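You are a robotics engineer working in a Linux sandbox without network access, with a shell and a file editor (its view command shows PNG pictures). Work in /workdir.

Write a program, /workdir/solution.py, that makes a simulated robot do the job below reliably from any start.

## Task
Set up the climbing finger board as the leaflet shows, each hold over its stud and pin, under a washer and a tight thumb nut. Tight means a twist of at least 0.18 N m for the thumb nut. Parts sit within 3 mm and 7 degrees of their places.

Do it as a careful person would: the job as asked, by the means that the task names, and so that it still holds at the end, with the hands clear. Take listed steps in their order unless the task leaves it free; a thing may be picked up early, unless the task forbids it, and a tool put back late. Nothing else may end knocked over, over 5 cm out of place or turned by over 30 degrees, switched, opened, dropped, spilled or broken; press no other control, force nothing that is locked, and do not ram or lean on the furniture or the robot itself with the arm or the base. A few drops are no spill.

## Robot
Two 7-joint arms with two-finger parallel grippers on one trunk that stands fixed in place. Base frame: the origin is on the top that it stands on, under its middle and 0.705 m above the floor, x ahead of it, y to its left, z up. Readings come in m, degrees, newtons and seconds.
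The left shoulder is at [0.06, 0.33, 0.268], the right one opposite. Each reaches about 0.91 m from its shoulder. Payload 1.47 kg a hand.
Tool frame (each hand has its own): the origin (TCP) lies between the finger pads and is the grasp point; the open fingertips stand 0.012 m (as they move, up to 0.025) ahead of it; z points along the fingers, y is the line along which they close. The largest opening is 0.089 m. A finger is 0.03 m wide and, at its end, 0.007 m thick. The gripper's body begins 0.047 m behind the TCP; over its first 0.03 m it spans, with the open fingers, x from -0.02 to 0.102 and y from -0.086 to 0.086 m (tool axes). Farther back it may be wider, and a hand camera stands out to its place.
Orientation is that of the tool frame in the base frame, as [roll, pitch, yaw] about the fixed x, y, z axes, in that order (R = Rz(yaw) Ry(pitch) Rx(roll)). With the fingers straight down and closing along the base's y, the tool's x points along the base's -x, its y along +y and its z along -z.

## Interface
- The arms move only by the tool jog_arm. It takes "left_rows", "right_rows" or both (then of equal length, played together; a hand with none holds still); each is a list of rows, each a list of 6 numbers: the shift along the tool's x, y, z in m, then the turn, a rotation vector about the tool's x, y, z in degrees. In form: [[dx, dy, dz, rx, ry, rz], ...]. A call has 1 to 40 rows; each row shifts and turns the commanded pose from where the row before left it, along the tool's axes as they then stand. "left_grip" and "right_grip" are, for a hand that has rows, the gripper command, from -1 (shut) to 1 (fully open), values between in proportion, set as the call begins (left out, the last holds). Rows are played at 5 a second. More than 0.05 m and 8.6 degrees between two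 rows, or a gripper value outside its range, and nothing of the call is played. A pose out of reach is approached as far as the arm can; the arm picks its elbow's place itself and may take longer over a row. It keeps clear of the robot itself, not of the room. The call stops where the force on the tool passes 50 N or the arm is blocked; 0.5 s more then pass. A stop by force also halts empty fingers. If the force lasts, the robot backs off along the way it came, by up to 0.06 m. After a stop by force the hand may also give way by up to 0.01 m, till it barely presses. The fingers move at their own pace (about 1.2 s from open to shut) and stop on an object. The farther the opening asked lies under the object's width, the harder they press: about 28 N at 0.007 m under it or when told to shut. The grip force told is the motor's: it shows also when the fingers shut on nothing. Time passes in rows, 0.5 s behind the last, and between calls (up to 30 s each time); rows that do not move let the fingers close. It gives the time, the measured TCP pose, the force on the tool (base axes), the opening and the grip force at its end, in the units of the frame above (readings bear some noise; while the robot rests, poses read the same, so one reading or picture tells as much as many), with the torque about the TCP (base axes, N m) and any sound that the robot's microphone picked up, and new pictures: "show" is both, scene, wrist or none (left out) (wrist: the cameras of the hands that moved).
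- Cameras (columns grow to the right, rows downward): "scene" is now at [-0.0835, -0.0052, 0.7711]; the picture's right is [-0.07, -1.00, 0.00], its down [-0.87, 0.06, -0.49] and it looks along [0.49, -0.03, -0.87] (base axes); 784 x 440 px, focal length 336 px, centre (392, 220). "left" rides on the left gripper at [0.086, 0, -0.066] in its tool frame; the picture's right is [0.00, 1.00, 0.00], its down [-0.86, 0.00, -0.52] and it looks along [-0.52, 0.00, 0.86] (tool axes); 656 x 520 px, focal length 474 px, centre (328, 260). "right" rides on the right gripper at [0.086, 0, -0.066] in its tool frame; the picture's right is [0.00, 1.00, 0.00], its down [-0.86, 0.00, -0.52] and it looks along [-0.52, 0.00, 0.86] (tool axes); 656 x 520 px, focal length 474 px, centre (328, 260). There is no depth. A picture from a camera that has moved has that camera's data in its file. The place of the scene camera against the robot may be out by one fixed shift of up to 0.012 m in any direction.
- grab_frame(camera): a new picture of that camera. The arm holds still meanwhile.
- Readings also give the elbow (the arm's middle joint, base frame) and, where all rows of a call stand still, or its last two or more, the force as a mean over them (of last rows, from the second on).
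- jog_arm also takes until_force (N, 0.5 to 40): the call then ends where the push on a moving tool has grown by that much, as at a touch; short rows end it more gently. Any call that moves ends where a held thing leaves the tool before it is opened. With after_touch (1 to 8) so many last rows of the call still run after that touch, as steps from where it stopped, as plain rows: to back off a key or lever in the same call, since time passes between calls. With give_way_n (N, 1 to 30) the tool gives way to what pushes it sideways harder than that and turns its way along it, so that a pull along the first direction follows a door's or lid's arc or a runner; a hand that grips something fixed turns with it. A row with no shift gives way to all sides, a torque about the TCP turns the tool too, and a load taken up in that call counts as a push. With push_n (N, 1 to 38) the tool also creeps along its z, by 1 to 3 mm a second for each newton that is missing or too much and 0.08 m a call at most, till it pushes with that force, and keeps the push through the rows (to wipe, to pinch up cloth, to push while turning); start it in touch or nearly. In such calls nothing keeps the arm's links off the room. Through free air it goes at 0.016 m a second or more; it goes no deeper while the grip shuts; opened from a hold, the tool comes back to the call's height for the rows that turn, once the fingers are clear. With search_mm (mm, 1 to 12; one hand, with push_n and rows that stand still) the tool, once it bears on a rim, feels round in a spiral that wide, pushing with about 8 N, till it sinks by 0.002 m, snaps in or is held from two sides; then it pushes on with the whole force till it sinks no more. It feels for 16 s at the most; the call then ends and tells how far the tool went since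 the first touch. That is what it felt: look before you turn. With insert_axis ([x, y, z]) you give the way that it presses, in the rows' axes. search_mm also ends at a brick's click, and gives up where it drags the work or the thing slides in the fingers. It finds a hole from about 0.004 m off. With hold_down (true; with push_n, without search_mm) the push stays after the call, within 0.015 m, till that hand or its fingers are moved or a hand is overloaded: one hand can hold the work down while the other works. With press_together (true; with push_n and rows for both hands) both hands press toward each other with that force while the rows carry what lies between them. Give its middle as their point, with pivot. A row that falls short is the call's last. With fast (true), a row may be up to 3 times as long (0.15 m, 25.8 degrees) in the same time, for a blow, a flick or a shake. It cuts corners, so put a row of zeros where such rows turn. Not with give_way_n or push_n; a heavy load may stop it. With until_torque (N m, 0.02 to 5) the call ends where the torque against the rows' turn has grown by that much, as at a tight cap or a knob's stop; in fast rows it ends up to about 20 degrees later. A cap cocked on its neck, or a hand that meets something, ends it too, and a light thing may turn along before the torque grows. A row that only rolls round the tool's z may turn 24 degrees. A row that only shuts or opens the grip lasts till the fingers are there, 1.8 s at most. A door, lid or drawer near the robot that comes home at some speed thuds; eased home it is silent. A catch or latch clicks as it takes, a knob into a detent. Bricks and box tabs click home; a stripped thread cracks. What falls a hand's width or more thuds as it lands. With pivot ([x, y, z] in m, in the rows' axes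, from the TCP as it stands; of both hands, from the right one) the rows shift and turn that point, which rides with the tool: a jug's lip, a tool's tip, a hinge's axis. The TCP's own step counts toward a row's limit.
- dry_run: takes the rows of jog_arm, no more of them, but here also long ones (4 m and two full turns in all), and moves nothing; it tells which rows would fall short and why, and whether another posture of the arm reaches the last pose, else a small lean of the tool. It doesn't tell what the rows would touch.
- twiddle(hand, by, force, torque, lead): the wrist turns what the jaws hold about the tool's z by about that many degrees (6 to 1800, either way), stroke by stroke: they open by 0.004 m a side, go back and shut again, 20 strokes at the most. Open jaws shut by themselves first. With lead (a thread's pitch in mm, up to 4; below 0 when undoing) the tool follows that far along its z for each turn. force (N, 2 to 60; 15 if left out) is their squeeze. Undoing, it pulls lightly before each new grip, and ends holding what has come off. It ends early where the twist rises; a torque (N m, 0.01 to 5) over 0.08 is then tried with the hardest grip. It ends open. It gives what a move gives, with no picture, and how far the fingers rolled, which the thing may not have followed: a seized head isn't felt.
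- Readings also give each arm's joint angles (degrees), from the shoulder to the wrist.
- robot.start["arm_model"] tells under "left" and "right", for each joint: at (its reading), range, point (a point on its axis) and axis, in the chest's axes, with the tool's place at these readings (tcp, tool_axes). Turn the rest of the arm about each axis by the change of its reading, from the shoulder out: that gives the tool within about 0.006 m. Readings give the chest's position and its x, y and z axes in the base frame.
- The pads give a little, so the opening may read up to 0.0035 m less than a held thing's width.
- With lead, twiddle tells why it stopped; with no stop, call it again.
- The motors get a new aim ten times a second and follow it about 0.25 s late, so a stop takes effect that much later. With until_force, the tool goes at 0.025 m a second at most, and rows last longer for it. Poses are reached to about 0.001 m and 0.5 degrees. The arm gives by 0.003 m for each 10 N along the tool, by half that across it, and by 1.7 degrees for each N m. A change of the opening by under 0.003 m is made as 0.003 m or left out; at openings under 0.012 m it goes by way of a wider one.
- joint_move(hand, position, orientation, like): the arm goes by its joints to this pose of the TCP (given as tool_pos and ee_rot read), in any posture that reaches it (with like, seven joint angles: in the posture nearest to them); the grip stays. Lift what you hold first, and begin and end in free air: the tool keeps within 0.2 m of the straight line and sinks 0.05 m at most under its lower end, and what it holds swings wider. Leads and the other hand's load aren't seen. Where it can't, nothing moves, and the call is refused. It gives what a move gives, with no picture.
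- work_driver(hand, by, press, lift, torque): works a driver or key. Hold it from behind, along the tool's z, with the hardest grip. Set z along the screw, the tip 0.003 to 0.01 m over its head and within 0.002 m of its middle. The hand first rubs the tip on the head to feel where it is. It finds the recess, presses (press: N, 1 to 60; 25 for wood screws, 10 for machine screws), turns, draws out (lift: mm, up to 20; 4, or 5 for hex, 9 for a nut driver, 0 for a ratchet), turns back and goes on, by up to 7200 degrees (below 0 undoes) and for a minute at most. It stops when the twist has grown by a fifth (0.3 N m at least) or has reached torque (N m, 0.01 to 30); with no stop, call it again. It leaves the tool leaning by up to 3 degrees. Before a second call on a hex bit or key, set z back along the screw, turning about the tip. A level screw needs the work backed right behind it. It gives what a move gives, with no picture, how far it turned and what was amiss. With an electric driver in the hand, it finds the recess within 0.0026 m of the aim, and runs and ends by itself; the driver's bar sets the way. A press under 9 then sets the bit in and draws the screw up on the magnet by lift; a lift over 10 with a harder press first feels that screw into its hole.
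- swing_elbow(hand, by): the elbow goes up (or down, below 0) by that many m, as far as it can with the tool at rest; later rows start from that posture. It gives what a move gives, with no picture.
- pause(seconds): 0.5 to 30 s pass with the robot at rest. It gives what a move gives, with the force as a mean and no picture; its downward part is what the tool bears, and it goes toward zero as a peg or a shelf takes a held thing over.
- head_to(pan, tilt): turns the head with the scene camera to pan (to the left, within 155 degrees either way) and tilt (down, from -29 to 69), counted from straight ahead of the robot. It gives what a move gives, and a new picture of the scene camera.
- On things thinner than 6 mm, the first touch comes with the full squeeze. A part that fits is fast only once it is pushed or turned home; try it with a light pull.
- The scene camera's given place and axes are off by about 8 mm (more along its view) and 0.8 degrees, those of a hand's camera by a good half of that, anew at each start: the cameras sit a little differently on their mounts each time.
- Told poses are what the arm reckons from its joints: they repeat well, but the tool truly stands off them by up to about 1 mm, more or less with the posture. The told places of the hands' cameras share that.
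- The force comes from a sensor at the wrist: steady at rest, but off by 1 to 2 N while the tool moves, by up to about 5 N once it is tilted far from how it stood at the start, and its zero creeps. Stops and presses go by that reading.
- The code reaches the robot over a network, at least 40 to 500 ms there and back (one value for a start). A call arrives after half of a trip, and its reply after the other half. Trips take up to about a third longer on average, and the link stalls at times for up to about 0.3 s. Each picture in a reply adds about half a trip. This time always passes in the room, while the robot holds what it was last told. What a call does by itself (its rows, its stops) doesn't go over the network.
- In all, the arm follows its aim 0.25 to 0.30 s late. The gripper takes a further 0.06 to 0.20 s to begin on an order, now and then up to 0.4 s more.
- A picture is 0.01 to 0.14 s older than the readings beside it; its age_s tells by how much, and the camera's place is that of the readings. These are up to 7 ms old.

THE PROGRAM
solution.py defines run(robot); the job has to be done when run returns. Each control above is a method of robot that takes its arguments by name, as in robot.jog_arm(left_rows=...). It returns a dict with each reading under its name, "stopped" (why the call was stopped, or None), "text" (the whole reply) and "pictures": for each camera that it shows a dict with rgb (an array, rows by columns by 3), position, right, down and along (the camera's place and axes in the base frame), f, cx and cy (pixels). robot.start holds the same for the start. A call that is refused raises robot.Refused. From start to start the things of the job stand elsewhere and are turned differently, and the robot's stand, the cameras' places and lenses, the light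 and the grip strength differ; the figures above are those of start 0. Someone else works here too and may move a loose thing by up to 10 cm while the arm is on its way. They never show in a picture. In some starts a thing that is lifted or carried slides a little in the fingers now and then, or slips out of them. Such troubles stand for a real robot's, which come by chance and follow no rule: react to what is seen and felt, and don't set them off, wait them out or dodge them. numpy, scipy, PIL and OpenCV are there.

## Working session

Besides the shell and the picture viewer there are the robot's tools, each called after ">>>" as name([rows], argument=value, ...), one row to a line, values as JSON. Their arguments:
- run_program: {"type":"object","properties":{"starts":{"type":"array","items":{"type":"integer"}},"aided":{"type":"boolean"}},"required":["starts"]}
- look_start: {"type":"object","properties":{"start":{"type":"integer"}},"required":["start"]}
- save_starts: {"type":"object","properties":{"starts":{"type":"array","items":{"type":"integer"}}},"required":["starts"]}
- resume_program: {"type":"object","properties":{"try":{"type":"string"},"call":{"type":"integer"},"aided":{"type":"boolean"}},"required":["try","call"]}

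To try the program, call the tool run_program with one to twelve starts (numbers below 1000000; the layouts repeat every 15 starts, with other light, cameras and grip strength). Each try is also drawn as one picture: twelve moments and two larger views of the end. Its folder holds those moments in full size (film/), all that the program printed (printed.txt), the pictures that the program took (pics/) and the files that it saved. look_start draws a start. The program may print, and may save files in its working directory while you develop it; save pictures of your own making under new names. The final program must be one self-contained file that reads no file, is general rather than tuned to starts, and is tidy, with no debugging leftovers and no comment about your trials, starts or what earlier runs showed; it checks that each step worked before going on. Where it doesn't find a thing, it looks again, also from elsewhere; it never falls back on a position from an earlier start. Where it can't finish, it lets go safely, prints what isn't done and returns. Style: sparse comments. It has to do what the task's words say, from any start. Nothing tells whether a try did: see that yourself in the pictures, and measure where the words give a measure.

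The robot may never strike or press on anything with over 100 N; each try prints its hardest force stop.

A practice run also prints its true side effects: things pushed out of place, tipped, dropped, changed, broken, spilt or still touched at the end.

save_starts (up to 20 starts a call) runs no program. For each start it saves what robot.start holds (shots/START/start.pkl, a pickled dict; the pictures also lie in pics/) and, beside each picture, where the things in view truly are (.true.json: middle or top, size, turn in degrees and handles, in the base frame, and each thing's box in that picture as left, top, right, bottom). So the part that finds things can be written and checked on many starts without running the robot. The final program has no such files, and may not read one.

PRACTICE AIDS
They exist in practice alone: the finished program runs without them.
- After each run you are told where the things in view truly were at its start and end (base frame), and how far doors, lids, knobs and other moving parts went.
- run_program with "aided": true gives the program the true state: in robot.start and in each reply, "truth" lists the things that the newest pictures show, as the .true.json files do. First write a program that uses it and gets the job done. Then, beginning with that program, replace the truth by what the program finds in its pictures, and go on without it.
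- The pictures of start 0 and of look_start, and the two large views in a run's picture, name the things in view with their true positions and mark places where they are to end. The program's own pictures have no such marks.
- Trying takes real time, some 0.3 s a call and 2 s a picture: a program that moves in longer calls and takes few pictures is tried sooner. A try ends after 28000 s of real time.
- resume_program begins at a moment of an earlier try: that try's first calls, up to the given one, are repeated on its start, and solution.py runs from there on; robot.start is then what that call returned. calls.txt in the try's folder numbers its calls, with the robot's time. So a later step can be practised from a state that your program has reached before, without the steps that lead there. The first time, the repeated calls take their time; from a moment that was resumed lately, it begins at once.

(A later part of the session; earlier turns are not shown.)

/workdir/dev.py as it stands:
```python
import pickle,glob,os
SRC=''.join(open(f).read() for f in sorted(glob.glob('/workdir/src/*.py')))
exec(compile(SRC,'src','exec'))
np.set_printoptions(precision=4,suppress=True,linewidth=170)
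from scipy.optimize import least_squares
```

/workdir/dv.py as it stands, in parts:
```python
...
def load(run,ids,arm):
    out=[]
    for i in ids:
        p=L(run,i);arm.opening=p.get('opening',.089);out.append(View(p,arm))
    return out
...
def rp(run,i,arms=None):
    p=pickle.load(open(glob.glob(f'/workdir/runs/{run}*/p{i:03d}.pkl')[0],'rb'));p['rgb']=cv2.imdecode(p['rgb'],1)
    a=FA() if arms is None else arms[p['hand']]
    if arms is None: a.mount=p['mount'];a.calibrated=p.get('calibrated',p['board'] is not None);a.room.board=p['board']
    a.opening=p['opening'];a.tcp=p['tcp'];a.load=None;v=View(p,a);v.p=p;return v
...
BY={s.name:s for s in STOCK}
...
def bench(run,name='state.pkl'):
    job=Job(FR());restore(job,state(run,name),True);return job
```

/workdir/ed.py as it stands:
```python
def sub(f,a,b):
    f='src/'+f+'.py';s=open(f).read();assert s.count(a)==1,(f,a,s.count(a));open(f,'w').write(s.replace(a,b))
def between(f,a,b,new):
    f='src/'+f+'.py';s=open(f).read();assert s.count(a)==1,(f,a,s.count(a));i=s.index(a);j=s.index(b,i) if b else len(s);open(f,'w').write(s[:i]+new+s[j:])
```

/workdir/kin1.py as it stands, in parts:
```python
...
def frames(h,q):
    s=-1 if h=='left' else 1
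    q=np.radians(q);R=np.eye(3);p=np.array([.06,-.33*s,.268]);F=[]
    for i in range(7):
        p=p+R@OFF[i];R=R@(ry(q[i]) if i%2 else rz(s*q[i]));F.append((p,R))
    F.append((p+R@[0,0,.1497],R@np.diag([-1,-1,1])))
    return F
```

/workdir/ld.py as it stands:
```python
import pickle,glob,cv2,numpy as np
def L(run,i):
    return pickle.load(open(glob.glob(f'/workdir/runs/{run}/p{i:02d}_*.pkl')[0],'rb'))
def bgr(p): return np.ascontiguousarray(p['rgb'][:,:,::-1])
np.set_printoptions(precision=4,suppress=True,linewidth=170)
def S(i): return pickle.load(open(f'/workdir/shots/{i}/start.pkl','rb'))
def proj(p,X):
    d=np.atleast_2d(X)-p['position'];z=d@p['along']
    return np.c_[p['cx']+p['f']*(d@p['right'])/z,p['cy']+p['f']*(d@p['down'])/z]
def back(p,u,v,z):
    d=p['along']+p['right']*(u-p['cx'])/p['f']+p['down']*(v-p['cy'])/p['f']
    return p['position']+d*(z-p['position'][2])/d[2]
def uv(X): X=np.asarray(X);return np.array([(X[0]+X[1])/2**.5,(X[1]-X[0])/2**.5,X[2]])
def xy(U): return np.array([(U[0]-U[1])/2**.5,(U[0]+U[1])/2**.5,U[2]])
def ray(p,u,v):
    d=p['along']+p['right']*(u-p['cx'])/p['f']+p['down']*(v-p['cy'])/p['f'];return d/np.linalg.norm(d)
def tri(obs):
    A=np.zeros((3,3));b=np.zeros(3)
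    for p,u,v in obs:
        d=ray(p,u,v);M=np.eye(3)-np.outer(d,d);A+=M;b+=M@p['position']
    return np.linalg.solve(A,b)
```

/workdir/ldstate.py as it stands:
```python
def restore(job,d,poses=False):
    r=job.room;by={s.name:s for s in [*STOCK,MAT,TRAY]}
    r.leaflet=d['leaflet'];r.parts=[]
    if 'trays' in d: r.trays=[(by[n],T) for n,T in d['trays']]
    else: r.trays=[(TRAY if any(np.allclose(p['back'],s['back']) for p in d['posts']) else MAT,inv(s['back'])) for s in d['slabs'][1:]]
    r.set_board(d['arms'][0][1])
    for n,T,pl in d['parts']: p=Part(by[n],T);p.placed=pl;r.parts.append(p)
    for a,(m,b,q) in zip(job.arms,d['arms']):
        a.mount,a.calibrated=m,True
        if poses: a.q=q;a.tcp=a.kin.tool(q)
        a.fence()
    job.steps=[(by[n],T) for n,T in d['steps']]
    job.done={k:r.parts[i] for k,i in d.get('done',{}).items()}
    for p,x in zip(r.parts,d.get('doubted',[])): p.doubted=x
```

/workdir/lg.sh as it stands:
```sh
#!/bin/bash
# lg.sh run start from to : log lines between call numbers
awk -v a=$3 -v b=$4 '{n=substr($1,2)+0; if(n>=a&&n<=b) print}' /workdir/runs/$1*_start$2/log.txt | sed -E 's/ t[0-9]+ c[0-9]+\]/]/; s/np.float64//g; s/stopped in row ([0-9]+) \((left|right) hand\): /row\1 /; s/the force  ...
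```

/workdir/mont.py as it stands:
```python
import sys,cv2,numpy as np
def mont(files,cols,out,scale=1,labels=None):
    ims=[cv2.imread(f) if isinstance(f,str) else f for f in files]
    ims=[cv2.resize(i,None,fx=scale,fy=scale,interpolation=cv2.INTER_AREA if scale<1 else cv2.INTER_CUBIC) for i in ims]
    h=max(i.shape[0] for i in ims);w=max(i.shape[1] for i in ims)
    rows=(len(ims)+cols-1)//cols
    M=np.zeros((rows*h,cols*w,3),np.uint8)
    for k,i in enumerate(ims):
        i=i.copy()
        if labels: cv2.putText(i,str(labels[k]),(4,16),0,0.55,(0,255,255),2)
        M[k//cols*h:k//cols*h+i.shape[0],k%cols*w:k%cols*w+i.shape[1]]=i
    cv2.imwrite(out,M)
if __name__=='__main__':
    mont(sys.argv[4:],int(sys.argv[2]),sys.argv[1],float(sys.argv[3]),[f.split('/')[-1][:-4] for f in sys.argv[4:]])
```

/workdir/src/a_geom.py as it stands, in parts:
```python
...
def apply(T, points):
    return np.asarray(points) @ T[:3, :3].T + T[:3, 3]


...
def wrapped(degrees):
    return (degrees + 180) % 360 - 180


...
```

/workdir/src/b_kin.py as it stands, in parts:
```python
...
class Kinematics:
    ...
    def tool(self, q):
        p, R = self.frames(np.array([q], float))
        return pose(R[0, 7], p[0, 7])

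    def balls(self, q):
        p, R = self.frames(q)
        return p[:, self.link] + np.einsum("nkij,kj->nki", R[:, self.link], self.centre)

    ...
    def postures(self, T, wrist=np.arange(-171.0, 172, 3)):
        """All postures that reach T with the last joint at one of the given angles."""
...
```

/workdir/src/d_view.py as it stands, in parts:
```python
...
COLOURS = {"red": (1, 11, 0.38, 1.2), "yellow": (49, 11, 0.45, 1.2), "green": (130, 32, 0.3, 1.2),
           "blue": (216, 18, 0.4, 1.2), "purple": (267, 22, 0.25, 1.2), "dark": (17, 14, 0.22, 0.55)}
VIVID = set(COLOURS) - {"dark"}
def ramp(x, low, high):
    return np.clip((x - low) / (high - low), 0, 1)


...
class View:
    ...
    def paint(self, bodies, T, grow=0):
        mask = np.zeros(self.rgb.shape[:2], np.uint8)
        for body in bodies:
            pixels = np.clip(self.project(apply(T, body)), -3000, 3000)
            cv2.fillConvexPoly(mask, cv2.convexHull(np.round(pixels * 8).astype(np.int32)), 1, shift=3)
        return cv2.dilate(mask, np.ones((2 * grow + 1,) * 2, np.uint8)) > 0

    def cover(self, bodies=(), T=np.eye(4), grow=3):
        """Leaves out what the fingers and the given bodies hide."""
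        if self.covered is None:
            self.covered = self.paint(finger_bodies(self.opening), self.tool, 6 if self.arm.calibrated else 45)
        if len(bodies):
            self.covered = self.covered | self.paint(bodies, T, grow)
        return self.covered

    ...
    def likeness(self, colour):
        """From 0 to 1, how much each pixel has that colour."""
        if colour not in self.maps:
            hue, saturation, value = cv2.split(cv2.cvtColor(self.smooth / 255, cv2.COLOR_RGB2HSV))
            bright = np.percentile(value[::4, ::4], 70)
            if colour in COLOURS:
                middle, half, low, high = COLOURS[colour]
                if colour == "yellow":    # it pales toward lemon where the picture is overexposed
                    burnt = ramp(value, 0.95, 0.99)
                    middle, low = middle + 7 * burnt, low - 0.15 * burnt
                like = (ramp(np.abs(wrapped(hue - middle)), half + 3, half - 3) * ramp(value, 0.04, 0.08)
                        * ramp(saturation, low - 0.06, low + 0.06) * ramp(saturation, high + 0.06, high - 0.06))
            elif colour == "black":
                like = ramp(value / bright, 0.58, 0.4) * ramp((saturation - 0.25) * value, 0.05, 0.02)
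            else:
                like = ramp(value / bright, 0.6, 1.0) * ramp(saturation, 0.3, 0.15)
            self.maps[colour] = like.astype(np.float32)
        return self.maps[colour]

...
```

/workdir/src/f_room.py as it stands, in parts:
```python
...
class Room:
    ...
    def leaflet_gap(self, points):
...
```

```bash
cd /workdir && ./lg.sh 022 45 568 690 200 | grep -v -E "hemmed|swing_elbow|TOUCH"; for s in 47 49 50 52 40; do echo == $s; grep -E "seen_at" runs/022_start$s/log.txt | tail -8 | cut -c1-150; done
```

```text
[568 p115] track peg p[562.9 380.4 8.2] r[0.0 -0.0 -4.4] sc 0.70 h 0.70 seen 1.00 last 0.69 moved 0.8 turn 0.7
[570 p116] track peg p[563.1 380.0 7.8] r[-0.0 -0.0 -4.8] sc 0.70 h 0.70 seen 1.00 last 0.70 moved 0.6 turn 0.4
[572 p116] closed 24.8 of 25.0 F [0.2 0.1 0.5] p[-0.1 -0.2 1.0] r[0.0 0.0 -0.0]
[573 p116] lifted [ 0.2 -0.2 -0.3]
[578 p117] in hand peg [ 0.28 -0.01 0.11] [-0. 0.71 0. ] sc 0.22 h 0.22 seen 0.53 open 24.8
[578 p117] board p[414.6 92.5 0.5] r[-0.1 0.0 45.6] sc 0.81 seen 0.53
[578 p117] aimed p[0.4 0.5 0.1] r[0.0 -0.2 -0.4]
[580 p117] left -1.0 F [ 0.1 -0.2 -0.2] p[439.8 69.2 5.5] r[-0.1 -0.3 0.1]
[585 p119] board p[414.6 92.4 0.2] r[-0.1 -0.0 45.5] sc 0.78 seen 0.56
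[585 p119] seen_at peg p[0.5 2.7 0.1] r[1.7 -0.1 -0.8] sc 0.44 h 0.44 seen 0.69
[592 p122] board p[415.1 92.7 0.0] r[-0.1 -0.1 45.5] sc 0.84 seen 0.78
[592 p122] look_around [0.44 0.07 0.04] 3 [] 17
[592 p122] STEP 15
[592 p122] PLAN peg True left cost 0.5 p[587.8 210.1 79.2] r[-180.0 -0.0 119.7] -> p[444.0 8.1 77.0] r[179.9 0.1 120.0] open 39
[594 p123] track peg p[588.2 210.3 8.4] r[-0.0 0.0 0.4] sc 0.50 h 0.50 seen 1.00 last 0.50 moved 0.5 turn 0.7
[596 p124] track peg p[588.2 210.1 8.3] r[-0.0 0.0 1.2] sc 0.49 h 0.49 seen 1.00 last 0.49 moved 0.2 turn 0.8
[598 p124] closed 24.4 of 25.0 F [0.4 0.1 0.4] p[-0.2 0.3 -0.2] r[-0.0 0.0 0.2]
[599 p124] lifted [-0.3 0.1 0. ]
[603 p125] in hand peg [ 0.24 -0.02 0.09] [-0.1 0.73 -0. ] sc 0.14 h 0.14 seen 0.53 open 24.4
[603 p125] board p[415.0 92.5 0.1] r[0.0 -0.0 45.4] sc 0.83 seen 0.36
[604 p125] aimed p[-0.2 -0.1 0.2] r[-0.1 -0.0 0.2]
[606 p125] left -1.1 F [ 0.3 -0.1 0.4] p[444.0 8.2 5.0] r[-0.0 -0.1 0.1]
[611 p127] board p[414.9 92.4 -0.0] r[0.0 -0.1 45.5] sc 0.78 seen 0.37
[611 p127] seen_at peg p[-0.7 0.3 -0.4] r[-0.3 0.7 -1.3] sc 0.30 h 0.30 seen 0.69
[618 p130] board p[415.0 92.7 0.1] r[-0.0 -0.1 45.4] sc 0.81 seen 0.54
[618 p130] look_around [0.44 0.01 0.04] 3 [] 17
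[618 p130] STEP 16
[618 p130] PLAN peg True left cost 5.0 p[465.0 311.9 35.8] r[180.0 38.9 40.2] -> p[489.0 45.9 74.6] r[180.0 -50.1 60.0] open 39
[621 p131] track peg p[407.1 271.3 10.3] r[38.9 83.9 77.0] sc 0.38 h 0.38 seen 1.00 last 0.41 moved 5.6 turn 4.3
[621 p131] TROUBLE the peg is not where it was
[627 p134] look_around [0.44 0.29 0.01] 3 [] 17
[627 p134] PLAN peg True left cost 7.0 p[463.4 318.9 28.5] r[-180.0 -60.8 -139.4] -> p[486.0 73.0 77.1] r[179.9 30.0 150.0] open 30
[630 p135] track peg p[462.1 317.8 11.1] r[68.4 83.1 -70.3] sc 0.74 h 0.74 seen 1.00 last 0.77 moved 0.7 turn 1.8
[632 p136] track peg p[462.0 317.4 11.7] r[83.5 84.8 -55.7] sc 0.72 h 0.72 seen 1.00 last 0.67 moved 0.7 turn 2.4
[634 p136] closed 24.8 of 25.0 F [-1.2 -1.5 -0.9] p[-0.5 0.0 0.7] r[-0.1 0.2 -0.3]
[635 p136] lifted [ 0.1 0.2 -0.6]
[642 p137] in hand peg [-0.14 -0.01 -0.34] [-0.03 10.09 0.01] sc 0.27 h 0.27 seen 0.64 open 24.8
[642 p137] board p[415.1 92.7 -0.1] r[0.0 0.0 45.4] sc 0.91 seen 0.21
[644 p137] aimed p[-1.3 -0.3 -0.0] r[0.2 0.1 0.2]
[646 p137] left -0.5 F [-0.3 0.3 3.9] p[499.7 65.6 75.4] r[179.7 -0.0 -37.1]
[651 p139] board p[415.0 92.6 0.1] r[0.0 0.0 45.5] sc 0.87 seen 0.21
[651 p139] seen_at peg p[-0.1 -1.5 -0.5] r[-1.6 -0.4 -2.2] sc 0.29 h 0.29 seen 0.67
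[659 p142] board p[414.7 92.9 -0.3] r[-0.0 0.0 45.5] sc 0.79 seen 0.57
[659 p142] look_around [0.5 0.07 0.04] 3 [] 17
[665 p145] board p[414.9 93.0 -0.4] r[0.0 -0.0 45.6] sc 0.82 seen 0.94
[665 p145] seen_at dark rung p[-0.0 -0.1 -0.1] r[0.3 -0.1 -0.0] sc 0.81 h 0.87 seen 1.00
[665 p145] seen_at pale rung p[-0.1 -1.2 0.8] r[-6.2 0.1 0.1] sc 0.82 h 0.99 seen 1.00
[665 p145] seen_at peg p[0.0 0.7 0.2] r[-0.0 -0.0 -2.8] sc 0.59 h 0.59 seen 0.68
[665 p145] seen_at peg p[-0.3 0.7 0.0] r[0.1 -0.2 -1.8] sc 0.39 h 0.39 seen 0.68
[665 p145] seen_at peg p[-0.2 -0.1 -0.1] r[0.4 -0.2 -0.2] sc 0.52 h 0.52 seen 0.67
[665 p145] STEP 1
[671 p148] board p[415.0 92.8 -0.4] r[-0.0 -0.1 45.6] sc 0.79 seen 0.90
[671 p148] look_around [0.4 0.11 0.03] 3 [('peg', array([443.97, 8.46, 40.58]))] 17
[677 p151] board p[414.6 92.8 -0.5] r[0.0 -0.0 45.5] sc 0.73 seen 0.60
[677 p151] look_around [0.44 0.01 0.04] 3 [] 17
[677 p151] STEP 15
== 47
[658 p124 t1682 c91] seen_at peg p[-0.1 -0.4 -0.3] r[-0.7 0.3 1.5] sc 0.78 h 0.78 seen 0.68
[704 p131 t1756 c93] seen_at peg p[0.9 0.4 -0.5] r[0.1 -0.3 -0.5] sc 0.85 h 0.85 seen 0.69
[725 p136 t1793 c94] seen_at peg p[0.8 0.1 -0.4] r[-0.1 -0.2 -0.2] sc 0.89 h 0.89 seen 0.65
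[732 p139 t1802 c95] seen_at dark rung p[-0.2 -1.2 1.5] r[-3.7 -0.6 -0.2] sc 0.75 h 0.67 seen 1.00
[732 p139 t1802 c95] seen_at pale rung p[-0.3 0.4 0.6] r[-0.2 0.1 -0.1] sc 0.90 h 0.99 seen 1.00
[732 p139 t1802 c95] seen_at peg p[-0.5 0.5 -0.2] r[-0.2 0.3 0.5] sc 0.90 h 0.90 seen 0.68
[732 p139 t1802 c96] seen_at peg p[0.0 0.6 0.1] r[-0.2 0.1 -3.7] sc 0.71 h 0.71 seen 0.68
[732 p139 t1802 c96] seen_at peg p[0.1 -0.1 -1.5] r[-0.1 -0.1 3.0] sc 0.84 h 0.84 seen 0.67
== 49
[628 p125 t1587 c84] seen_at peg p[1.7 0.4 -0.3] r[0.5 -0.9 -0.8] sc 0.63 h 0.63 seen 0.69
[649 p130 t1621 c85] seen_at peg p[1.5 0.3 -0.5] r[0.5 -1.1 0.1] sc 0.61 h 0.61 seen 0.69
[670 p135 t1655 c86] seen_at peg p[1.6 0.6 -0.4] r[0.5 -1.1 -1.6] sc 0.71 h 0.71 seen 0.65
[677 p138 t1662 c87] seen_at dark rung p[0.0 0.2 -1.1] r[0.6 -0.3 -0.1] sc 0.83 h 0.89 seen 1.00
[677 p138 t1662 c87] seen_at pale rung p[-0.1 -1.4 -0.1] r[-7.3 -0.0 -0.0] sc 0.85 h 0.99 seen 1.00
[677 p138 t1662 c87] seen_at peg p[0.2 -0.4 -0.8] r[0.1 0.2 1.4] sc 0.72 h 0.72 seen 0.67
[677 p138 t1662 c87] seen_at peg p[0.2 0.0 -1.2] r[0.8 -0.2 0.3] sc 0.57 h 0.57 seen 0.67
[677 p138 t1662 c87] seen_at peg p[0.5 -0.6 -1.4] r[0.1 -0.1 -0.5] sc 0.73 h 0.73 seen 0.67
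== 50
[592 p124 t1556 c87] seen_at peg p[-0.4 -1.0 -0.4] r[-0.4 0.1 -1.3] sc 0.97 h 0.97 seen 0.69
[616 p129 t1591 c88] seen_at peg p[0.6 0.1 -0.3] r[0.5 -0.3 -0.3] sc 0.84 h 0.84 seen 0.58
[641 p134 t1628 c90] seen_at peg p[-0.1 0.0 -0.3] r[0.2 -0.1 0.3] sc 0.97 h 0.97 seen 0.69
[648 p137 t1637 c91] seen_at dark rung p[0.1 -0.1 0.1] r[0.4 -0.3 -0.1] sc 0.86 h 0.92 seen 1.00
[648 p137 t1637 c91] seen_at pale rung p[-0.1 -0.7 0.6] r[-3.4 0.3 -0.4] sc 0.92 h 1.00 seen 1.00
[648 p137 t1637 c91] seen_at peg p[-0.2 0.3 0.5] r[0.3 -0.1 0.2] sc 0.80 h 0.80 seen 0.69
[648 p137 t1637 c91] seen_at peg p[0.2 0.8 0.4] r[0.8 0.2 1.7] sc 0.68 h 0.68 seen 0.68
[648 p137 t1637 c91] seen_at peg p[-0.4 0.6 0.3] r[0.3 0.1 -1.7] sc 0.81 h 0.81 seen 0.69
== 52
[610 p119 t1604 c84] seen_at peg p[0.6 0.5 -0.7] r[0.3 -0.2 2.3] sc 0.94 h 0.94 seen 0.69
[631 p124 t1639 c85] seen_at peg p[0.7 1.1 -0.2] r[0.6 -0.5 4.1] sc 0.91 h 0.91 seen 0.69
[655 p129 t1682 c88] seen_at peg p[-0.2 -0.3 -0.1] r[-0.5 1.4 -4.0] sc 0.77 h 0.77 seen 0.43
[662 p132 t1691 c89] seen_at dark rung p[-0.2 0.2 -0.3] r[-0.2 -0.3 0.2] sc 0.79 h 0.83 seen 1.00
[662 p132 t1691 c89] seen_at pale rung p[0.1 -1.9 0.5] r[-8.0 0.2 0.2] sc 0.86 h 1.00 seen 1.00
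[662 p132 t1691 c89] seen_at peg p[0.4 0.2 -0.4] r[-0.1 0.1 0.6] sc 0.95 h 0.95 seen 0.67
[662 p132 t1691 c89] seen_at peg p[0.0 0.4 -0.3] r[0.0 -0.1 0.4] sc 0.87 h 0.87 seen 0.68
[662 p132 t1691 c89] seen_at peg p[0.5 0.2 -0.3] r[0.2 0.0 -0.0] sc 0.94 h 0.94 seen 0.67
== 40
[554 p119 t1625 c89] seen_at peg p[0.1 1.9 0.2] r[1.4 0.3 -1.9] sc 0.82 h 0.82 seen 0.69
[578 p124 t1668 c90] seen_at peg p[0.1 1.0 -0.4] r[0.3 0.0 -0.6] sc 0.66 h 0.66 seen 0.69
[602 p129 t1709 c92] seen_at peg p[0.4 -0.0 -0.4] r[-0.4 0.1 0.0] sc 0.80 h 0.80 seen 0.69
[609 p132 t1717 c94] seen_at dark rung p[0.4 -1.2 -1.1] r[-3.9 -1.1 -0.1] sc 0.82 h 0.83 seen 1.00
[609 p132 t1717 c94] seen_at pale rung p[-0.2 -1.8 -0.8] r[-7.6 0.1 -0.3] sc 0.84 h 0.99 seen 1.00
[609 p132 t1717 c94] seen_at peg p[0.5 -0.1 -1.0] r[0.1 0.1 0.1] sc 0.89 h 0.89 seen 0.67
[609 p132 t1717 c94] seen_at peg p[-0.0 0.4 -1.0] r[0.3 0.2 -2.5] sc 0.77 h 0.77 seen 0.67
[609 p132 t1717 c94] seen_at peg p[0.6 0.4 -0.9] r[0.4 0.1 -0.3] sc 0.90 h 0.90 seen 0.67
```

```bash
cd /workdir && cat > t15.py <<'EOF'
from dv import *
ims=[]
for i in (116,118,124,126,130,136):
    v=rp('022_start45',i);ims.append(v.rgb[:,:,::-1].copy());
    ims.append(cv2.cvtColor((v.likeness('purple')*255).astype(np.uint8),cv2.COLOR_GRAY2BGR))
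mont(ims,4,'v/a.png',.55,[116,116,118,118,124,124,126,126,130,130,136,136])
EOF
python t15.py
```

```text
(no output)
```

View /workdir/v/a.png

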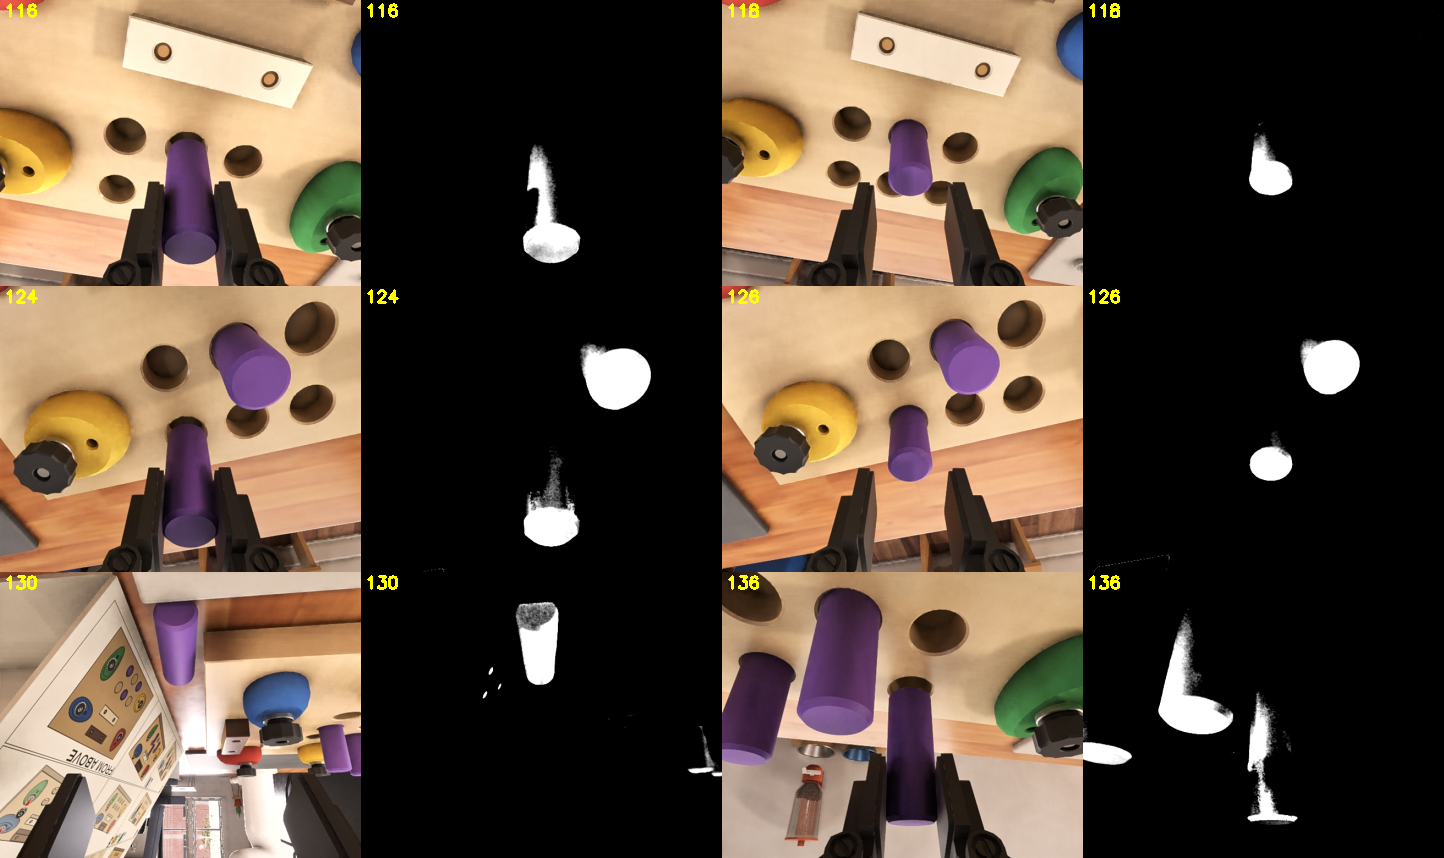

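```bash
cd /workdir && cat > t16.py <<'EOF'
from dv import *
np.set_printoptions(precision=2,suppress=True,linewidth=200)
res={}
for d in sorted(glob.glob('runs/022*')+glob.glob('runs/018*')+glob.glob('runs/016*')):
    n=len(glob.glob(d+'/p*.pkl'));acc={}
    for i in range(26,n,2):
        v=rp(d[5:],i);p=v.p
        if 'placed' not in p: continue
        hsv=cv2.cvtColor(v.smooth/255,cv2.COLOR_RGB2HSV)
        masks=[]
        for (name,T),pl in zip(p['parts'],p['placed']):
            s=BY[name]
            if apply(inv(v.camera),T[:3,3])[2]<.06: continue
            masks.append((s,pl,v.paint(s.bodies,T),np.linalg.norm(apply(T,s.middle)-v.eye)))
        for s,pl,m,dist in masks:
            if s.colour in COLOURS and (pl or (p['load'] is None and i<34)):
                for s2,_,m2,d2 in masks:
                    if m2 is not m and s2 is not s and (d2<dist or s2.round): m=m&~m2
                m=(cv2.erode(m.astype(np.uint8),np.ones((9,9),np.uint8))>0)&~v.cover()
                if m.sum()>300 and not p['load']: acc.setdefault(s.colour,[]).append(np.c_[hsv[m],v.likeness(s.colour)[m]][::7])
    line=d[5:]
    for c in COLOURS:
        if c in acc:
            A=np.vstack(acc[c]);h=wrapped(A[:,0]-COLOURS[c][0]);A=A[np.abs(h)<60];h=h[np.abs(h)<60]
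            line+=' | %s h%s s%.2f %.0f%%'%(c[:3],(np.percentile(h,[5,95])+COLOURS[c][0]).round().astype(int),np.percentile(A[:,1],5),100*(A[:,3]>.5).mean())
    print(line,flush=True)
EOF
python t16.py
```

```text
016_start15
016_start16
016_start17
016_start18
016_start19
016_start20
016_start21
016_start22
016_start23
016_start24
018_start25 | red h[4 6] s0.63 99% | yel h[37 48] s0.64 92% | gre h[116 124] s0.44 99% | blu h[216 220] s0.57 99% | pur h[270 285] s0.43 97% | dar h[20 30] s0.32 83%
018_start26 | red h[3 6] s0.64 99% | yel h[40 52] s0.58 98% | gre h[121 130] s0.47 99% | blu h[215 220] s0.62 100% | pur h[262 278] s0.44 99% | dar h[20 31] s0.20 87%
018_start27 | red h[2 5] s0.59 99% | yel h[38 51] s0.60 95% | gre h[121 135] s0.48 100% | blu h[216 220] s0.65 99% | pur h[257 278] s0.47 99% | dar h[19 31] s0.23 88%
018_start28 | red h[-1  5] s0.57 100% | yel h[38 53] s0.58 93% | gre h[116 139] s0.44 100% | blu h[219 222] s0.59 99% | pur h[253 271] s0.46 98% | dar h[ 9 28] s0.15 78%
018_start29 | red h[4 6] s0.67 100% | yel h[34 48] s0.65 74% | gre h[114 123] s0.45 100% | blu h[216 220] s0.59 100% | pur h[270 294] s0.41 90% | dar h[20 28] s0.30 89%
018_start30 | red h[1 3] s0.61 97% | yel h[40 46] s0.62 97% | dar h[15 27] s0.29 94%
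018_start32 | red h[3 5] s0.63 99% | yel h[40 51] s0.59 98% | gre h[121 129] s0.47 99% | blu h[216 220] s0.62 100% | pur h[263 282] s0.43 98% | dar h[19 31] s0.24 87%
018_start34 | red h[3 5] s0.63 99% | yel h[37 53] s0.57 93% | gre h[115 127] s0.43 99% | blu h[217 222] s0.58 99% | dar h[19 29] s0.24 91%
018_start35 | red h[4 7] s0.47 97% | yel h[32 60] s0.42 59% | gre h[110 126] s0.43 99% | blu h[214 221] s0.54 99% | dar h[16 28] s0.30 91%
018_start37 | red h[5 7] s0.64 100% | yel h[39 48] s0.62 97% | gre h[117 123] s0.40 100% | blu h[213 219] s0.55 100% | dar h[21 44] s0.04 54%
022_start40 | red h[4 6] s0.67 100% | yel h[35 47] s0.67 82% | gre h[116 126] s0.47 100% | blu h[216 220] s0.60 100% | pur h[268 286] s0.42 97% | dar h[20 31] s0.27 78%
022_start45 | red h[4 6] s0.66 99% | yel h[34 56] s0.58 70% | gre h[107 121] s0.44 100% | blu h[217 221] s0.52 100% | pur h[278 311] s0.38 47% | dar h[18 27] s0.35 77%
022_start47 | red h[3 5] s0.66 99% | yel h[35 50] s0.60 85% | gre h[117 126] s0.45 99% | blu h[217 221] s0.60 100% | pur h[268 285] s0.42 97% | dar h[17 28] s0.27 86%
022_start49 | red h[4 6] s0.66 100% | yel h[36 56] s0.59 75% | gre h[110 124] s0.44 100% | blu h[216 221] s0.54 99% | pur h[275 296] s0.41 88% | dar h[19 28] s0.33 79%
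022_start50 | red h[4 6] s0.67 99% | yel h[34 54] s0.59 66% | gre h[113 122] s0.43 99% | blu h[217 222] s0.58 99% | pur h[271 293] s0.42 93% | dar h[17 26] s0.38 75%
022_start52 | red h[3 6] s0.64 100% | yel h[36 55] s0.57 88% | gre h[116 129] s0.46 100% | blu h[216 220] s0.61 100% | pur h[264 284] s0.38 96% | dar h[18 29] s0.24 88%
```

```bash
cd /workdir && grep -E "yellow" runs/022_start*/log.txt | grep -v PLAN | sed -E 's/runs.022_//; s/log.txt//; s/ t[0-9]+ c[0-9]+//' | cut -c1-150; grep -h -E "level" runs/022_start*/log.txt | awk '{print $(NF-2)}' | sort -n | tr '\n' ' '
```

```text
start40/:[164 p49] track yellow hold p[171.3 -192.8 10.0] r[-0.0 -0.0 135.1] sc 0.98 h 0.99 seen 1.00 last 0.98 moved 1.6 turn 0.0
start40/:[166 p50] track yellow hold p[171.0 -192.8 9.9] r[-0.0 -0.0 135.2] sc 0.97 h 0.98 seen 1.00 last 0.97 moved 0.3 turn 0.0
start40/:[173 p51] in hand yellow hold [ 0.22 -0.09 -0.6 ] [-0.06  0.13  0.4 ] sc 0.94 h 0.95 seen 0.76 open 54.7
start40/:[182 p53] seen_at yellow hold p[-0.0 0.3 0.5] r[0.3 -0.2 0.2] sc 0.74 h 0.70 seen 1.00
start45/:[162 p49] track yellow hold p[143.3 -212.5 9.3] r[-0.0 -0.0 135.7] sc 0.97 h 0.97 seen 1.00 last 0.97 moved 0.9 turn 0.1
start45/:[164 p50] track yellow hold p[143.4 -212.5 9.2] r[-0.0 -0.0 135.6] sc 0.94 h 0.97 seen 1.00 last 0.91 moved 0.1 turn 0.1
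start45/:[171 p51] in hand yellow hold [ 0.13  0.11 -0.5 ] [-0.09  0.55 -0.18] sc 0.93 h 0.96 seen 0.78 open 62.8
start45/:[180 p53] seen_at yellow hold p[0.6 -0.2 -0.2] r[-0.4 -0.2 -0.1] sc 0.85 h 0.73 seen 1.00
start47/:[172 p49] track yellow hold p[172.1 -193.2 9.1] r[0.0 -0.0 135.2] sc 0.99 h 1.00 seen 1.00 last 0.99 moved 1.3 turn 0.0
start47/:[174 p50] track yellow hold p[171.9 -193.3 9.4] r[0.0 -0.0 135.4] sc 0.98 h 1.00 seen 1.00 last 0.98 moved 0.3 turn 0.2
start47/:[181 p51] in hand yellow hold [ 0.22 -0.21 -0.11] [ 0.4   0.68 -0.19] sc 0.69 h 0.99 seen 0.75 open 64.0
start47/:[190 p53] seen_at yellow hold p[0.1 0.3 0.7] r[-1.3 -0.0 -2.0] sc 0.63 h 0.63 seen 1.00
start49/:[169 p49] track yellow hold p[171.5 -193.2 9.9] r[-0.0 -0.0 135.3] sc 0.98 h 1.00 seen 1.00 last 0.99 moved 1.6 turn 0.1
start49/:[171 p50] track yellow hold p[171.3 -192.9 10.3] r[0.0 -0.0 135.2] sc 0.97 h 0.98 seen 1.00 last 0.97 moved 0.5 turn 0.0
start49/:[178 p51] in hand yellow hold [ 0.15 -0.28 -0.5 ] [-0.    0.24  0.08] sc 0.96 h 0.97 seen 0.75 open 54.8
start49/:[185 p53] seen_at yellow hold p[-0.0 -0.3 0.5] r[-0.1 -0.2 -0.3] sc 0.78 h 0.75 seen 1.00
start50/:[159 p49] track yellow hold p[171.6 -192.7 8.7] r[0.0 -0.0 134.9] sc 0.92 h 1.00 seen 1.00 last 0.92 moved 0.8 turn 0.1
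start50/:[161 p50] track yellow hold p[171.7 -192.6 8.7] r[0.0 -0.0 134.9] sc 0.86 h 0.99 seen 1.00 last 0.82 moved 0.1 turn 0.0
start50/:[168 p51] in hand yellow hold [-0.3   0.36 -0.33] [0.53 0.84 0.37] sc 0.57 h 0.99 seen 0.85 open 64.0
start50/:[177 p53] seen_at yellow hold p[-0.5 -0.0 -0.1] r[-1.2 0.4 -2.1] sc 0.55 h 0.71 seen 1.00
start52/:[168 p49] track yellow hold p[171.4 -192.5 9.9] r[-0.0 -0.0 135.1] sc 0.98 h 0.99 seen 1.00 last 0.99 moved 1.4 turn 0.0
start52/:[170 p50] track yellow hold p[171.1 -192.5 9.9] r[0.0 -0.0 135.0] sc 0.97 h 0.98 seen 1.00 last 0.97 moved 0.2 turn 0.1
start52/:[177 p51] in hand yellow hold [ 0.39  0.05 -0.47] [ 0.21  0.26 -0.17] sc 0.95 h 0.98 seen 0.75 open 54.8
start52/:[186 p53] seen_at yellow hold p[1.0 0.3 0.5] r[0.0 -0.5 -0.4] sc 0.67 h 0.77 seen 1.00
0.79 0.79 0.80 0.81 0.81 0.82 0.82 0.82 0.83 0.83 0.83 0.84 0.84 0.84 0.85 0.85 0.85 0.86 0.86 0.86 0.86 0.87 0.87 0.89 
```

```bash
cd /workdir && for t in track "in hand" seen_at; do echo "== $t"; grep -E "\] $t" runs/022_start*/log.txt | sed -E 's/runs.022_//; s/log.txt//; s/ t[0-9]+ c[0-9]+//' | awk '{for(i=1;i<=NF;i++) if($i=="sc" && $(i+1)<0.62) print}' | grep -v "start45.*peg" | cut -c1-170; done; grep -h " board " runs/022_start*/log.txt | awk '{print $(NF-2)}' | sort -n | head -12 | tr '\n' ' '; grep -c feel runs/022_start*/log.txt
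```

```text
== track
== in hand
start47/:[672 p127] in hand peg [-0.59 -0.48 -0.21] [-0.65  3.67 -0.05] sc 0.53 h 0.53 seen 0.55 open 24.8
start49/:[620 p123] in hand peg [0.06 0.01 0.08] [-0.43  0.12 -0.01] sc 0.51 h 0.51 seen 0.60 open 24.8
start49/:[640 p128] in hand peg [0.35 0.16 0.25] [-0.21  0.69 -0.08] sc 0.54 h 0.54 seen 0.59 open 24.8
start50/:[168 p51] in hand yellow hold [-0.3   0.36 -0.33] [0.53 0.84 0.37] sc 0.57 h 0.99 seen 0.85 open 64.0
start52/:[647 p127] in hand peg [ 0.26  0.34 -0.03] [0.26 0.95 0.  ] sc 0.31 h 0.31 seen 0.43 open 24.4
== seen_at
start49/:[649 p130] seen_at peg p[1.5 0.3 -0.5] r[0.5 -1.1 0.1] sc 0.61 h 0.61 seen 0.69
start49/:[677 p138] seen_at peg p[0.2 0.0 -1.2] r[0.8 -0.2 0.3] sc 0.57 h 0.57 seen 0.67
start50/:[177 p53] seen_at yellow hold p[-0.5 -0.0 -0.1] r[-1.2 0.4 -2.1] sc 0.55 h 0.71 seen 1.00
0.61 0.61 0.62 0.62 0.62 0.64 0.65 0.66 0.67 0.67 0.68 0.68 runs/022_start40/log.txt:33
runs/022_start45/log.txt:5
runs/022_start47/log.txt:39
runs/022_start49/log.txt:4
runs/022_start50/log.txt:15
runs/022_start52/log.txt:23
```

```bash
cd /workdir && cat > t15.py <<'EOF'
from dv import *
ims=[]
for r,i in (('022_start50',50),('022_start50',51),('022_start47',52),('022_start45',52),('018_start35',27),('022_start45',27)):
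    v=rp(r,i);ims.append(v.rgb[:,:,::-1].copy())
    ims.append(cv2.cvtColor((v.likeness('yellow')*255).astype(np.uint8),cv2.COLOR_GRAY2BGR))
    h,s,val=cv2.split(cv2.cvtColor(v.smooth/255,cv2.COLOR_RGB2HSV))
    burnt=ramp(val,.95,.99);middle=49+7*burnt;low=.45-.15*burnt;half=11+7*ramp(s,.6,.72)
    like=ramp(np.abs(wrapped(h-middle)),half+3,half-3)*ramp(s,low-.06,low+.06)
    ims.append(cv2.cvtColor((like*255).astype(np.uint8),cv2.COLOR_GRAY2BGR))
mont(ims,6,'v/a.png',.42,list(range(18)))
EOF
python t15.py
```

```text
(no output)
```

View /workdir/v/a.png

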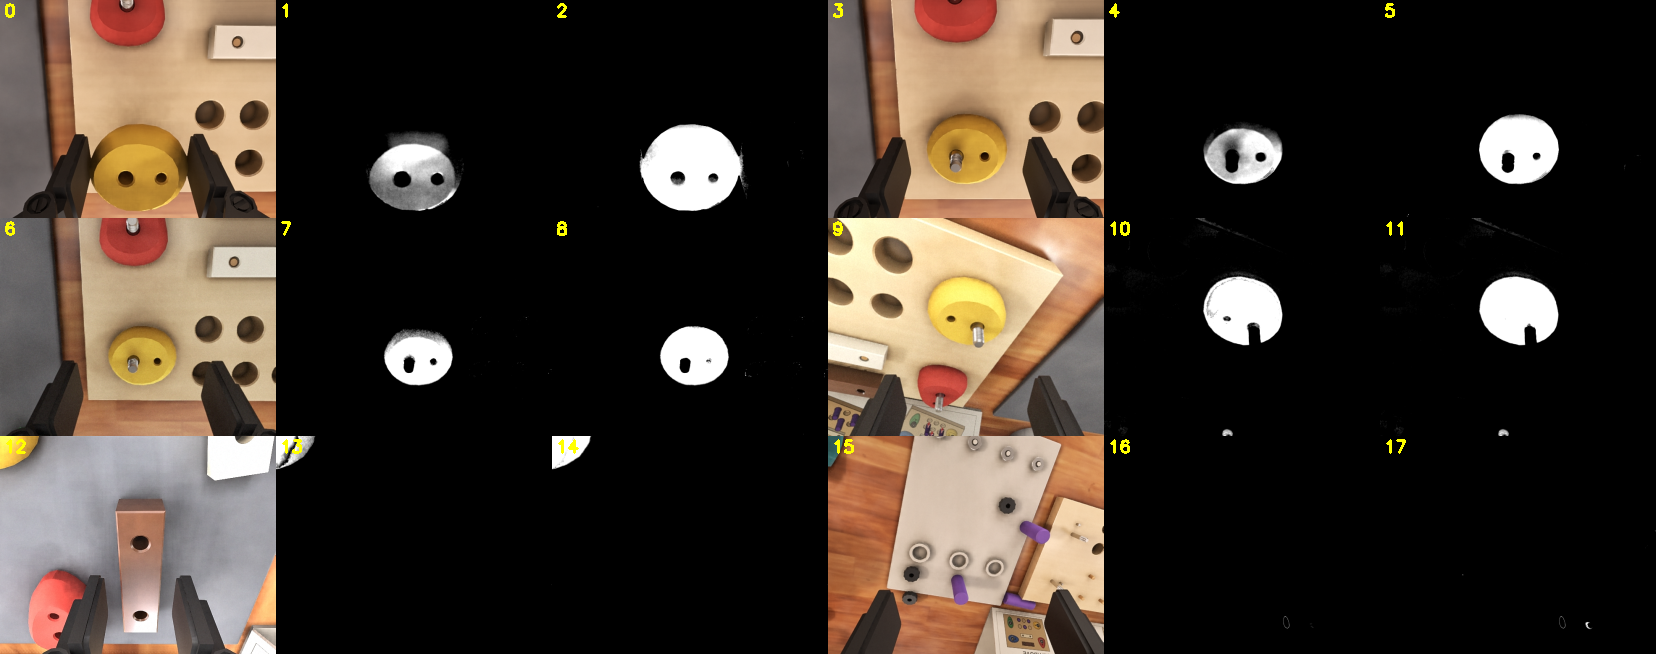

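```bash
cd /workdir && cp -r src src_bak5 && python - <<'EOF'
from ed import *
sub('d_view','"purple": (267, 22, 0.25, 1.2)','"purple": (283, 38, 0.25, 1.2)')
sub('d_view','''                if colour == "yellow":    # it pales toward lemon where the picture is overexposed
                    burnt = ramp(value, 0.95, 0.99)
                    middle, low = middle + 7 * burnt, low - 0.15 * burnt
''','''                if colour == "yellow":    # it pales toward lemon in glare and deepens toward orange in shade
                    burnt = ramp(value, 0.95, 0.99)
                    middle, half, low = middle + 7 * burnt, half + 7 * ramp(saturation, 0.6, 0.72), low - 0.15 * burnt
''')
EOF
cat > t17.py <<'EOF'
from dv import *
np.set_printoptions(precision=0,suppress=True,linewidth=200)
job=bench('022_start50','state12.pkl');A={a.hand:a for a in job.arms};job.room.parts=[]
def eg(arm,Q,links):
    m=np.isin(arm.kin.link,links);return (job.room.leaflet_gap(arm.kin.balls(Q)[:,m])-arm.kin.radius[m]).min(1)
n=0
for d in sorted(glob.glob('runs/022*')):
    for f in sorted(glob.glob(d+'/p*.pkl')):
        p=pickle.load(open(f,'rb'));arm=A[p['hand']];q=p['q'];g=eg(arm,q[None],(2,3))[0];g2=eg(arm,q[None],(4,5))[0];n+=1
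        if g<.05 or g2<.035:
            Q=arm.kin.postures(arm.kin.tool(q),q[6]+np.arange(-30,30,.3));Q=Q[np.abs(Q-q).max(1)<25]
            z=arm.kin.frames(Q)[0][:,3,2]-arm.kin.frames(q[None])[0][0,3,2];k=np.abs(z-.03).argmin()
            print(f[9:-4],p['hand'][0],q,'z%.0f'%(p['tcp'][2,3]*1e3),'elbow %.0f fore %.0f'%(g*1e3,g2*1e3),'| up %.0f: %.0f %.0f'%(z[k]*1e3,eg(arm,Q[k:k+1],(2,3))[0]*1e3,eg(arm,Q[k:k+1],(4,5))[0]*1e3))
print(n)
EOF
python t17.py
```

```text
start40/p059 l [ 172.  -57. -141.   72.  -37.   64.    9.] z50 elbow 44 fore 231 | up 5: 55 235
start40/p071 l [ 160.  -58. -140.   77.  -41.   38.    2.] z54 elbow 31 fore 167 | up 23: 74 189
start40/p077 l [ 158.  -60. -146.   77.  -38.   24.    2.] z54 elbow 28 fore 146 | up 18: 60 163
start40/p107 l [ 149.  -59. -127.   78.  -49.   66.  150.] z55 elbow 34 fore 155 | up 30: 77 174
start40/p124 l [ 156.  -59. -141.   56.  -25.   69.  122.] z118 elbow 37 fore 177 | up 16: 73 192
start40/p125 l [ 156.  -59. -141.   57.  -26.   68.  120.] z111 elbow 35 fore 175 | up 16: 71 190
start45/p064 l [ 171.  -56. -140.   61.  -34.   74.    6.] z117 elbow 45 fore 238 | up 8: 63 245
start45/p065 l [ 172.  -59. -146.   65.  -31.   65.    7.] z50 elbow 36 fore 221 | up 4: 46 225
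start45/p071 l [ 168.  -57. -150.   70.  -27.   51.   -9.] z53 elbow 42 fore 195 | up 9: 65 206
start45/p077 l [ 171.  -57. -159.   69.  -24.   37.    8.] z54 elbow 48 fore 185 | up 4: 61 191
start45/p107 l [ 173.  -60. -167.   68.  -17.   22.   39.] z64 elbow 44 fore 174 | up 1: 49 177
start45/p139 l [ 158.  -60.  -94.   79.  -46.  101. -122.] z215 elbow 37 fore 257 | up 29: 68 267
start45/p140 l [ 130.  -66.  -88.   99.  -39.   83. -137.] z199 elbow 38 fore 145 | up 30: 67 159
start45/p148 l [ 155.  -59.  -92.   89.  -40.   93. -118.] z212 elbow 38 fore 248 | up 30: 73 258
start45/p149 l [ 133.  -63.  -89.  105.  -33.   78. -134.] z195 elbow 37 fore 156 | up 31: 70 171
start47/p064 l [ 171.  -56. -140.   61.  -34.   74.  -10.] z118 elbow 47 fore 239 | up 8: 65 246
start47/p065 l [ 172.  -59. -146.   65.  -32.   65.  -12.] z51 elbow 35 fore 222 | up 4: 45 227
start47/p070 l [ 167.  -55. -146.   63.  -25.   61.  -25.] z118 elbow 49 fore 214 | up 10: 77 226
start47/p071 l [ 169.  -58. -151.   66.  -23.   53.  -25.] z53 elbow 35 fore 198 | up 8: 56 208
start47/p077 l [ 168.  -58. -156.   68.  -21.   38.   -8.] z54 elbow 38 fore 179 | up 7: 59 190
start47/p091 l [ 154.  -58. -131.   76.  -45.   66.   29.] z54 elbow 33 fore 166 | up 30: 84 189
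start47/p106 l [ 171.  -60. -140.   59.  -58.   54.    5.] z131 elbow 27 fore 229 | up 7: 43 235
start47/p107 l [ 173.  -62. -148.   63.  -56.   44.    8.] z67 elbow 22 fore 212 | up 3: 28 215
start47/p108 l [ 132.  -47. -103.  152. -146.   77.  131.] z98 elbow 49 fore 64 | up 29: 81 70
start49/p064 l [ 170.  -56. -140.   61.  -34.   74.  -32.] z118 elbow 45 fore 238 | up 9: 65 247
start49/p065 l [ 172.  -59. -146.   65.  -32.   65.  -34.] z51 elbow 37 fore 222 | up 4: 47 227
start49/p070 l [ 167.  -55. -146.   61.  -22.   63.  -40.] z118 elbow 48 fore 214 | up 10: 74 226
start49/p071 l [ 170.  -58. -152.   65.  -19.   55.  -40.] z52 elbow 36 fore 198 | up 7: 55 207
start49/p077 l [ 170.  -58. -159.   67.  -14.   39.  -19.] z55 elbow 43 fore 182 | up 5: 58 190
start49/p091 l [ 156.  -56. -129.   81.  -46.   64.   36.] z56 elbow 37 fore 183 | up 30: 88 206
start49/p099 l [ 160.  -58. -137.   86.  -55.   28.   14.] z56 elbow 31 fore 169 | up 26: 77 191
start49/p106 l [ 171.  -56. -149.   65.  -16.   47.  -33.] z119 elbow 49 fore 220 | up 6: 64 227
start49/p107 l [ 172.  -63. -147.   61.  -26.   48.  -27.] z64 elbow 18 fore 212 | up 5: 29 216
start49/p130 l [ 148.  -56. -121.   76.  -48.   74.   75.] z118 elbow 48 fore 177 | up 30: 92 195
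start49/p131 l [ 148.  -57. -120.   76.  -49.   73.   73.] z109 elbow 45 fore 172 | up 30: 87 190
start50/p064 l [ 170.  -56. -139.   61.  -34.   74.  -17.] z118 elbow 45 fore 237 | up 9: 65 246
start50/p065 l [ 173.  -58. -146.   65.  -32.   65.  -17.] z51 elbow 37 fore 223 | up 4: 46 226
start50/p071 l [ 169.  -56. -151.   69.  -25.   51.  -13.] z52 elbow 45 fore 197 | up 8: 66 207
start50/p091 l [ 132.  -66. -109.   89.  -65.   74.   88.] z56 elbow 49 fore 109 | up 29: 64 118
start50/p099 l [ 158.  -60. -143.   67.  -51.   54.   61.] z56 elbow 28 fore 163 | up 20: 69 180
start50/p104 l [ 150.  -59. -134.   78.  -75.   50. -100.] z55 elbow 36 fore 143 | up 28: 80 161
start50/p112 l [ 175.  -65. -170.   73.  -20.   -7.    6.] z49 elbow 20 fore 144 | up 1: 21 145
start52/p064 l [ 170.  -56. -140.   61.  -34.   74.   15.] z118 elbow 46 fore 239 | up 9: 66 247
start52/p065 l [ 173.  -59. -146.   65.  -32.   65.   13.] z51 elbow 36 fore 223 | up 4: 45 227
start52/p071 l [ 170.  -56. -152.   69.  -24.   51.  -16.] z53 elbow 46 fore 199 | up 6: 63 207
start52/p077 l [ 169.  -58. -155.   68.  -30.   39.   13.] z54 elbow 39 fore 184 | up 7: 59 193
start52/p106 l [ 172.  -56. -145.   65.  -56.   50.    8.] z132 elbow 48 fore 231 | up 6: 61 236
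start52/p107 l [ 170.  -60. -145.   70.  -62.   40.   14.] z66 elbow 26 fore 202 | up 9: 47 210
start52/p108 l [ 132.  -47. -103.  152. -147.   77.  131.] z94 elbow 45 fore 60 | up 30: 79 67
start52/p126 l [ 138.  -55. -116.  109.    0.   56.   75.] z95 elbow 47 fore 112 | up 30: 80 122
start52/p127 l [ 138.  -55. -116.  108.    1.   57.   75.] z101 elbow 50 fore 115 | up 30: 83 125
838
```

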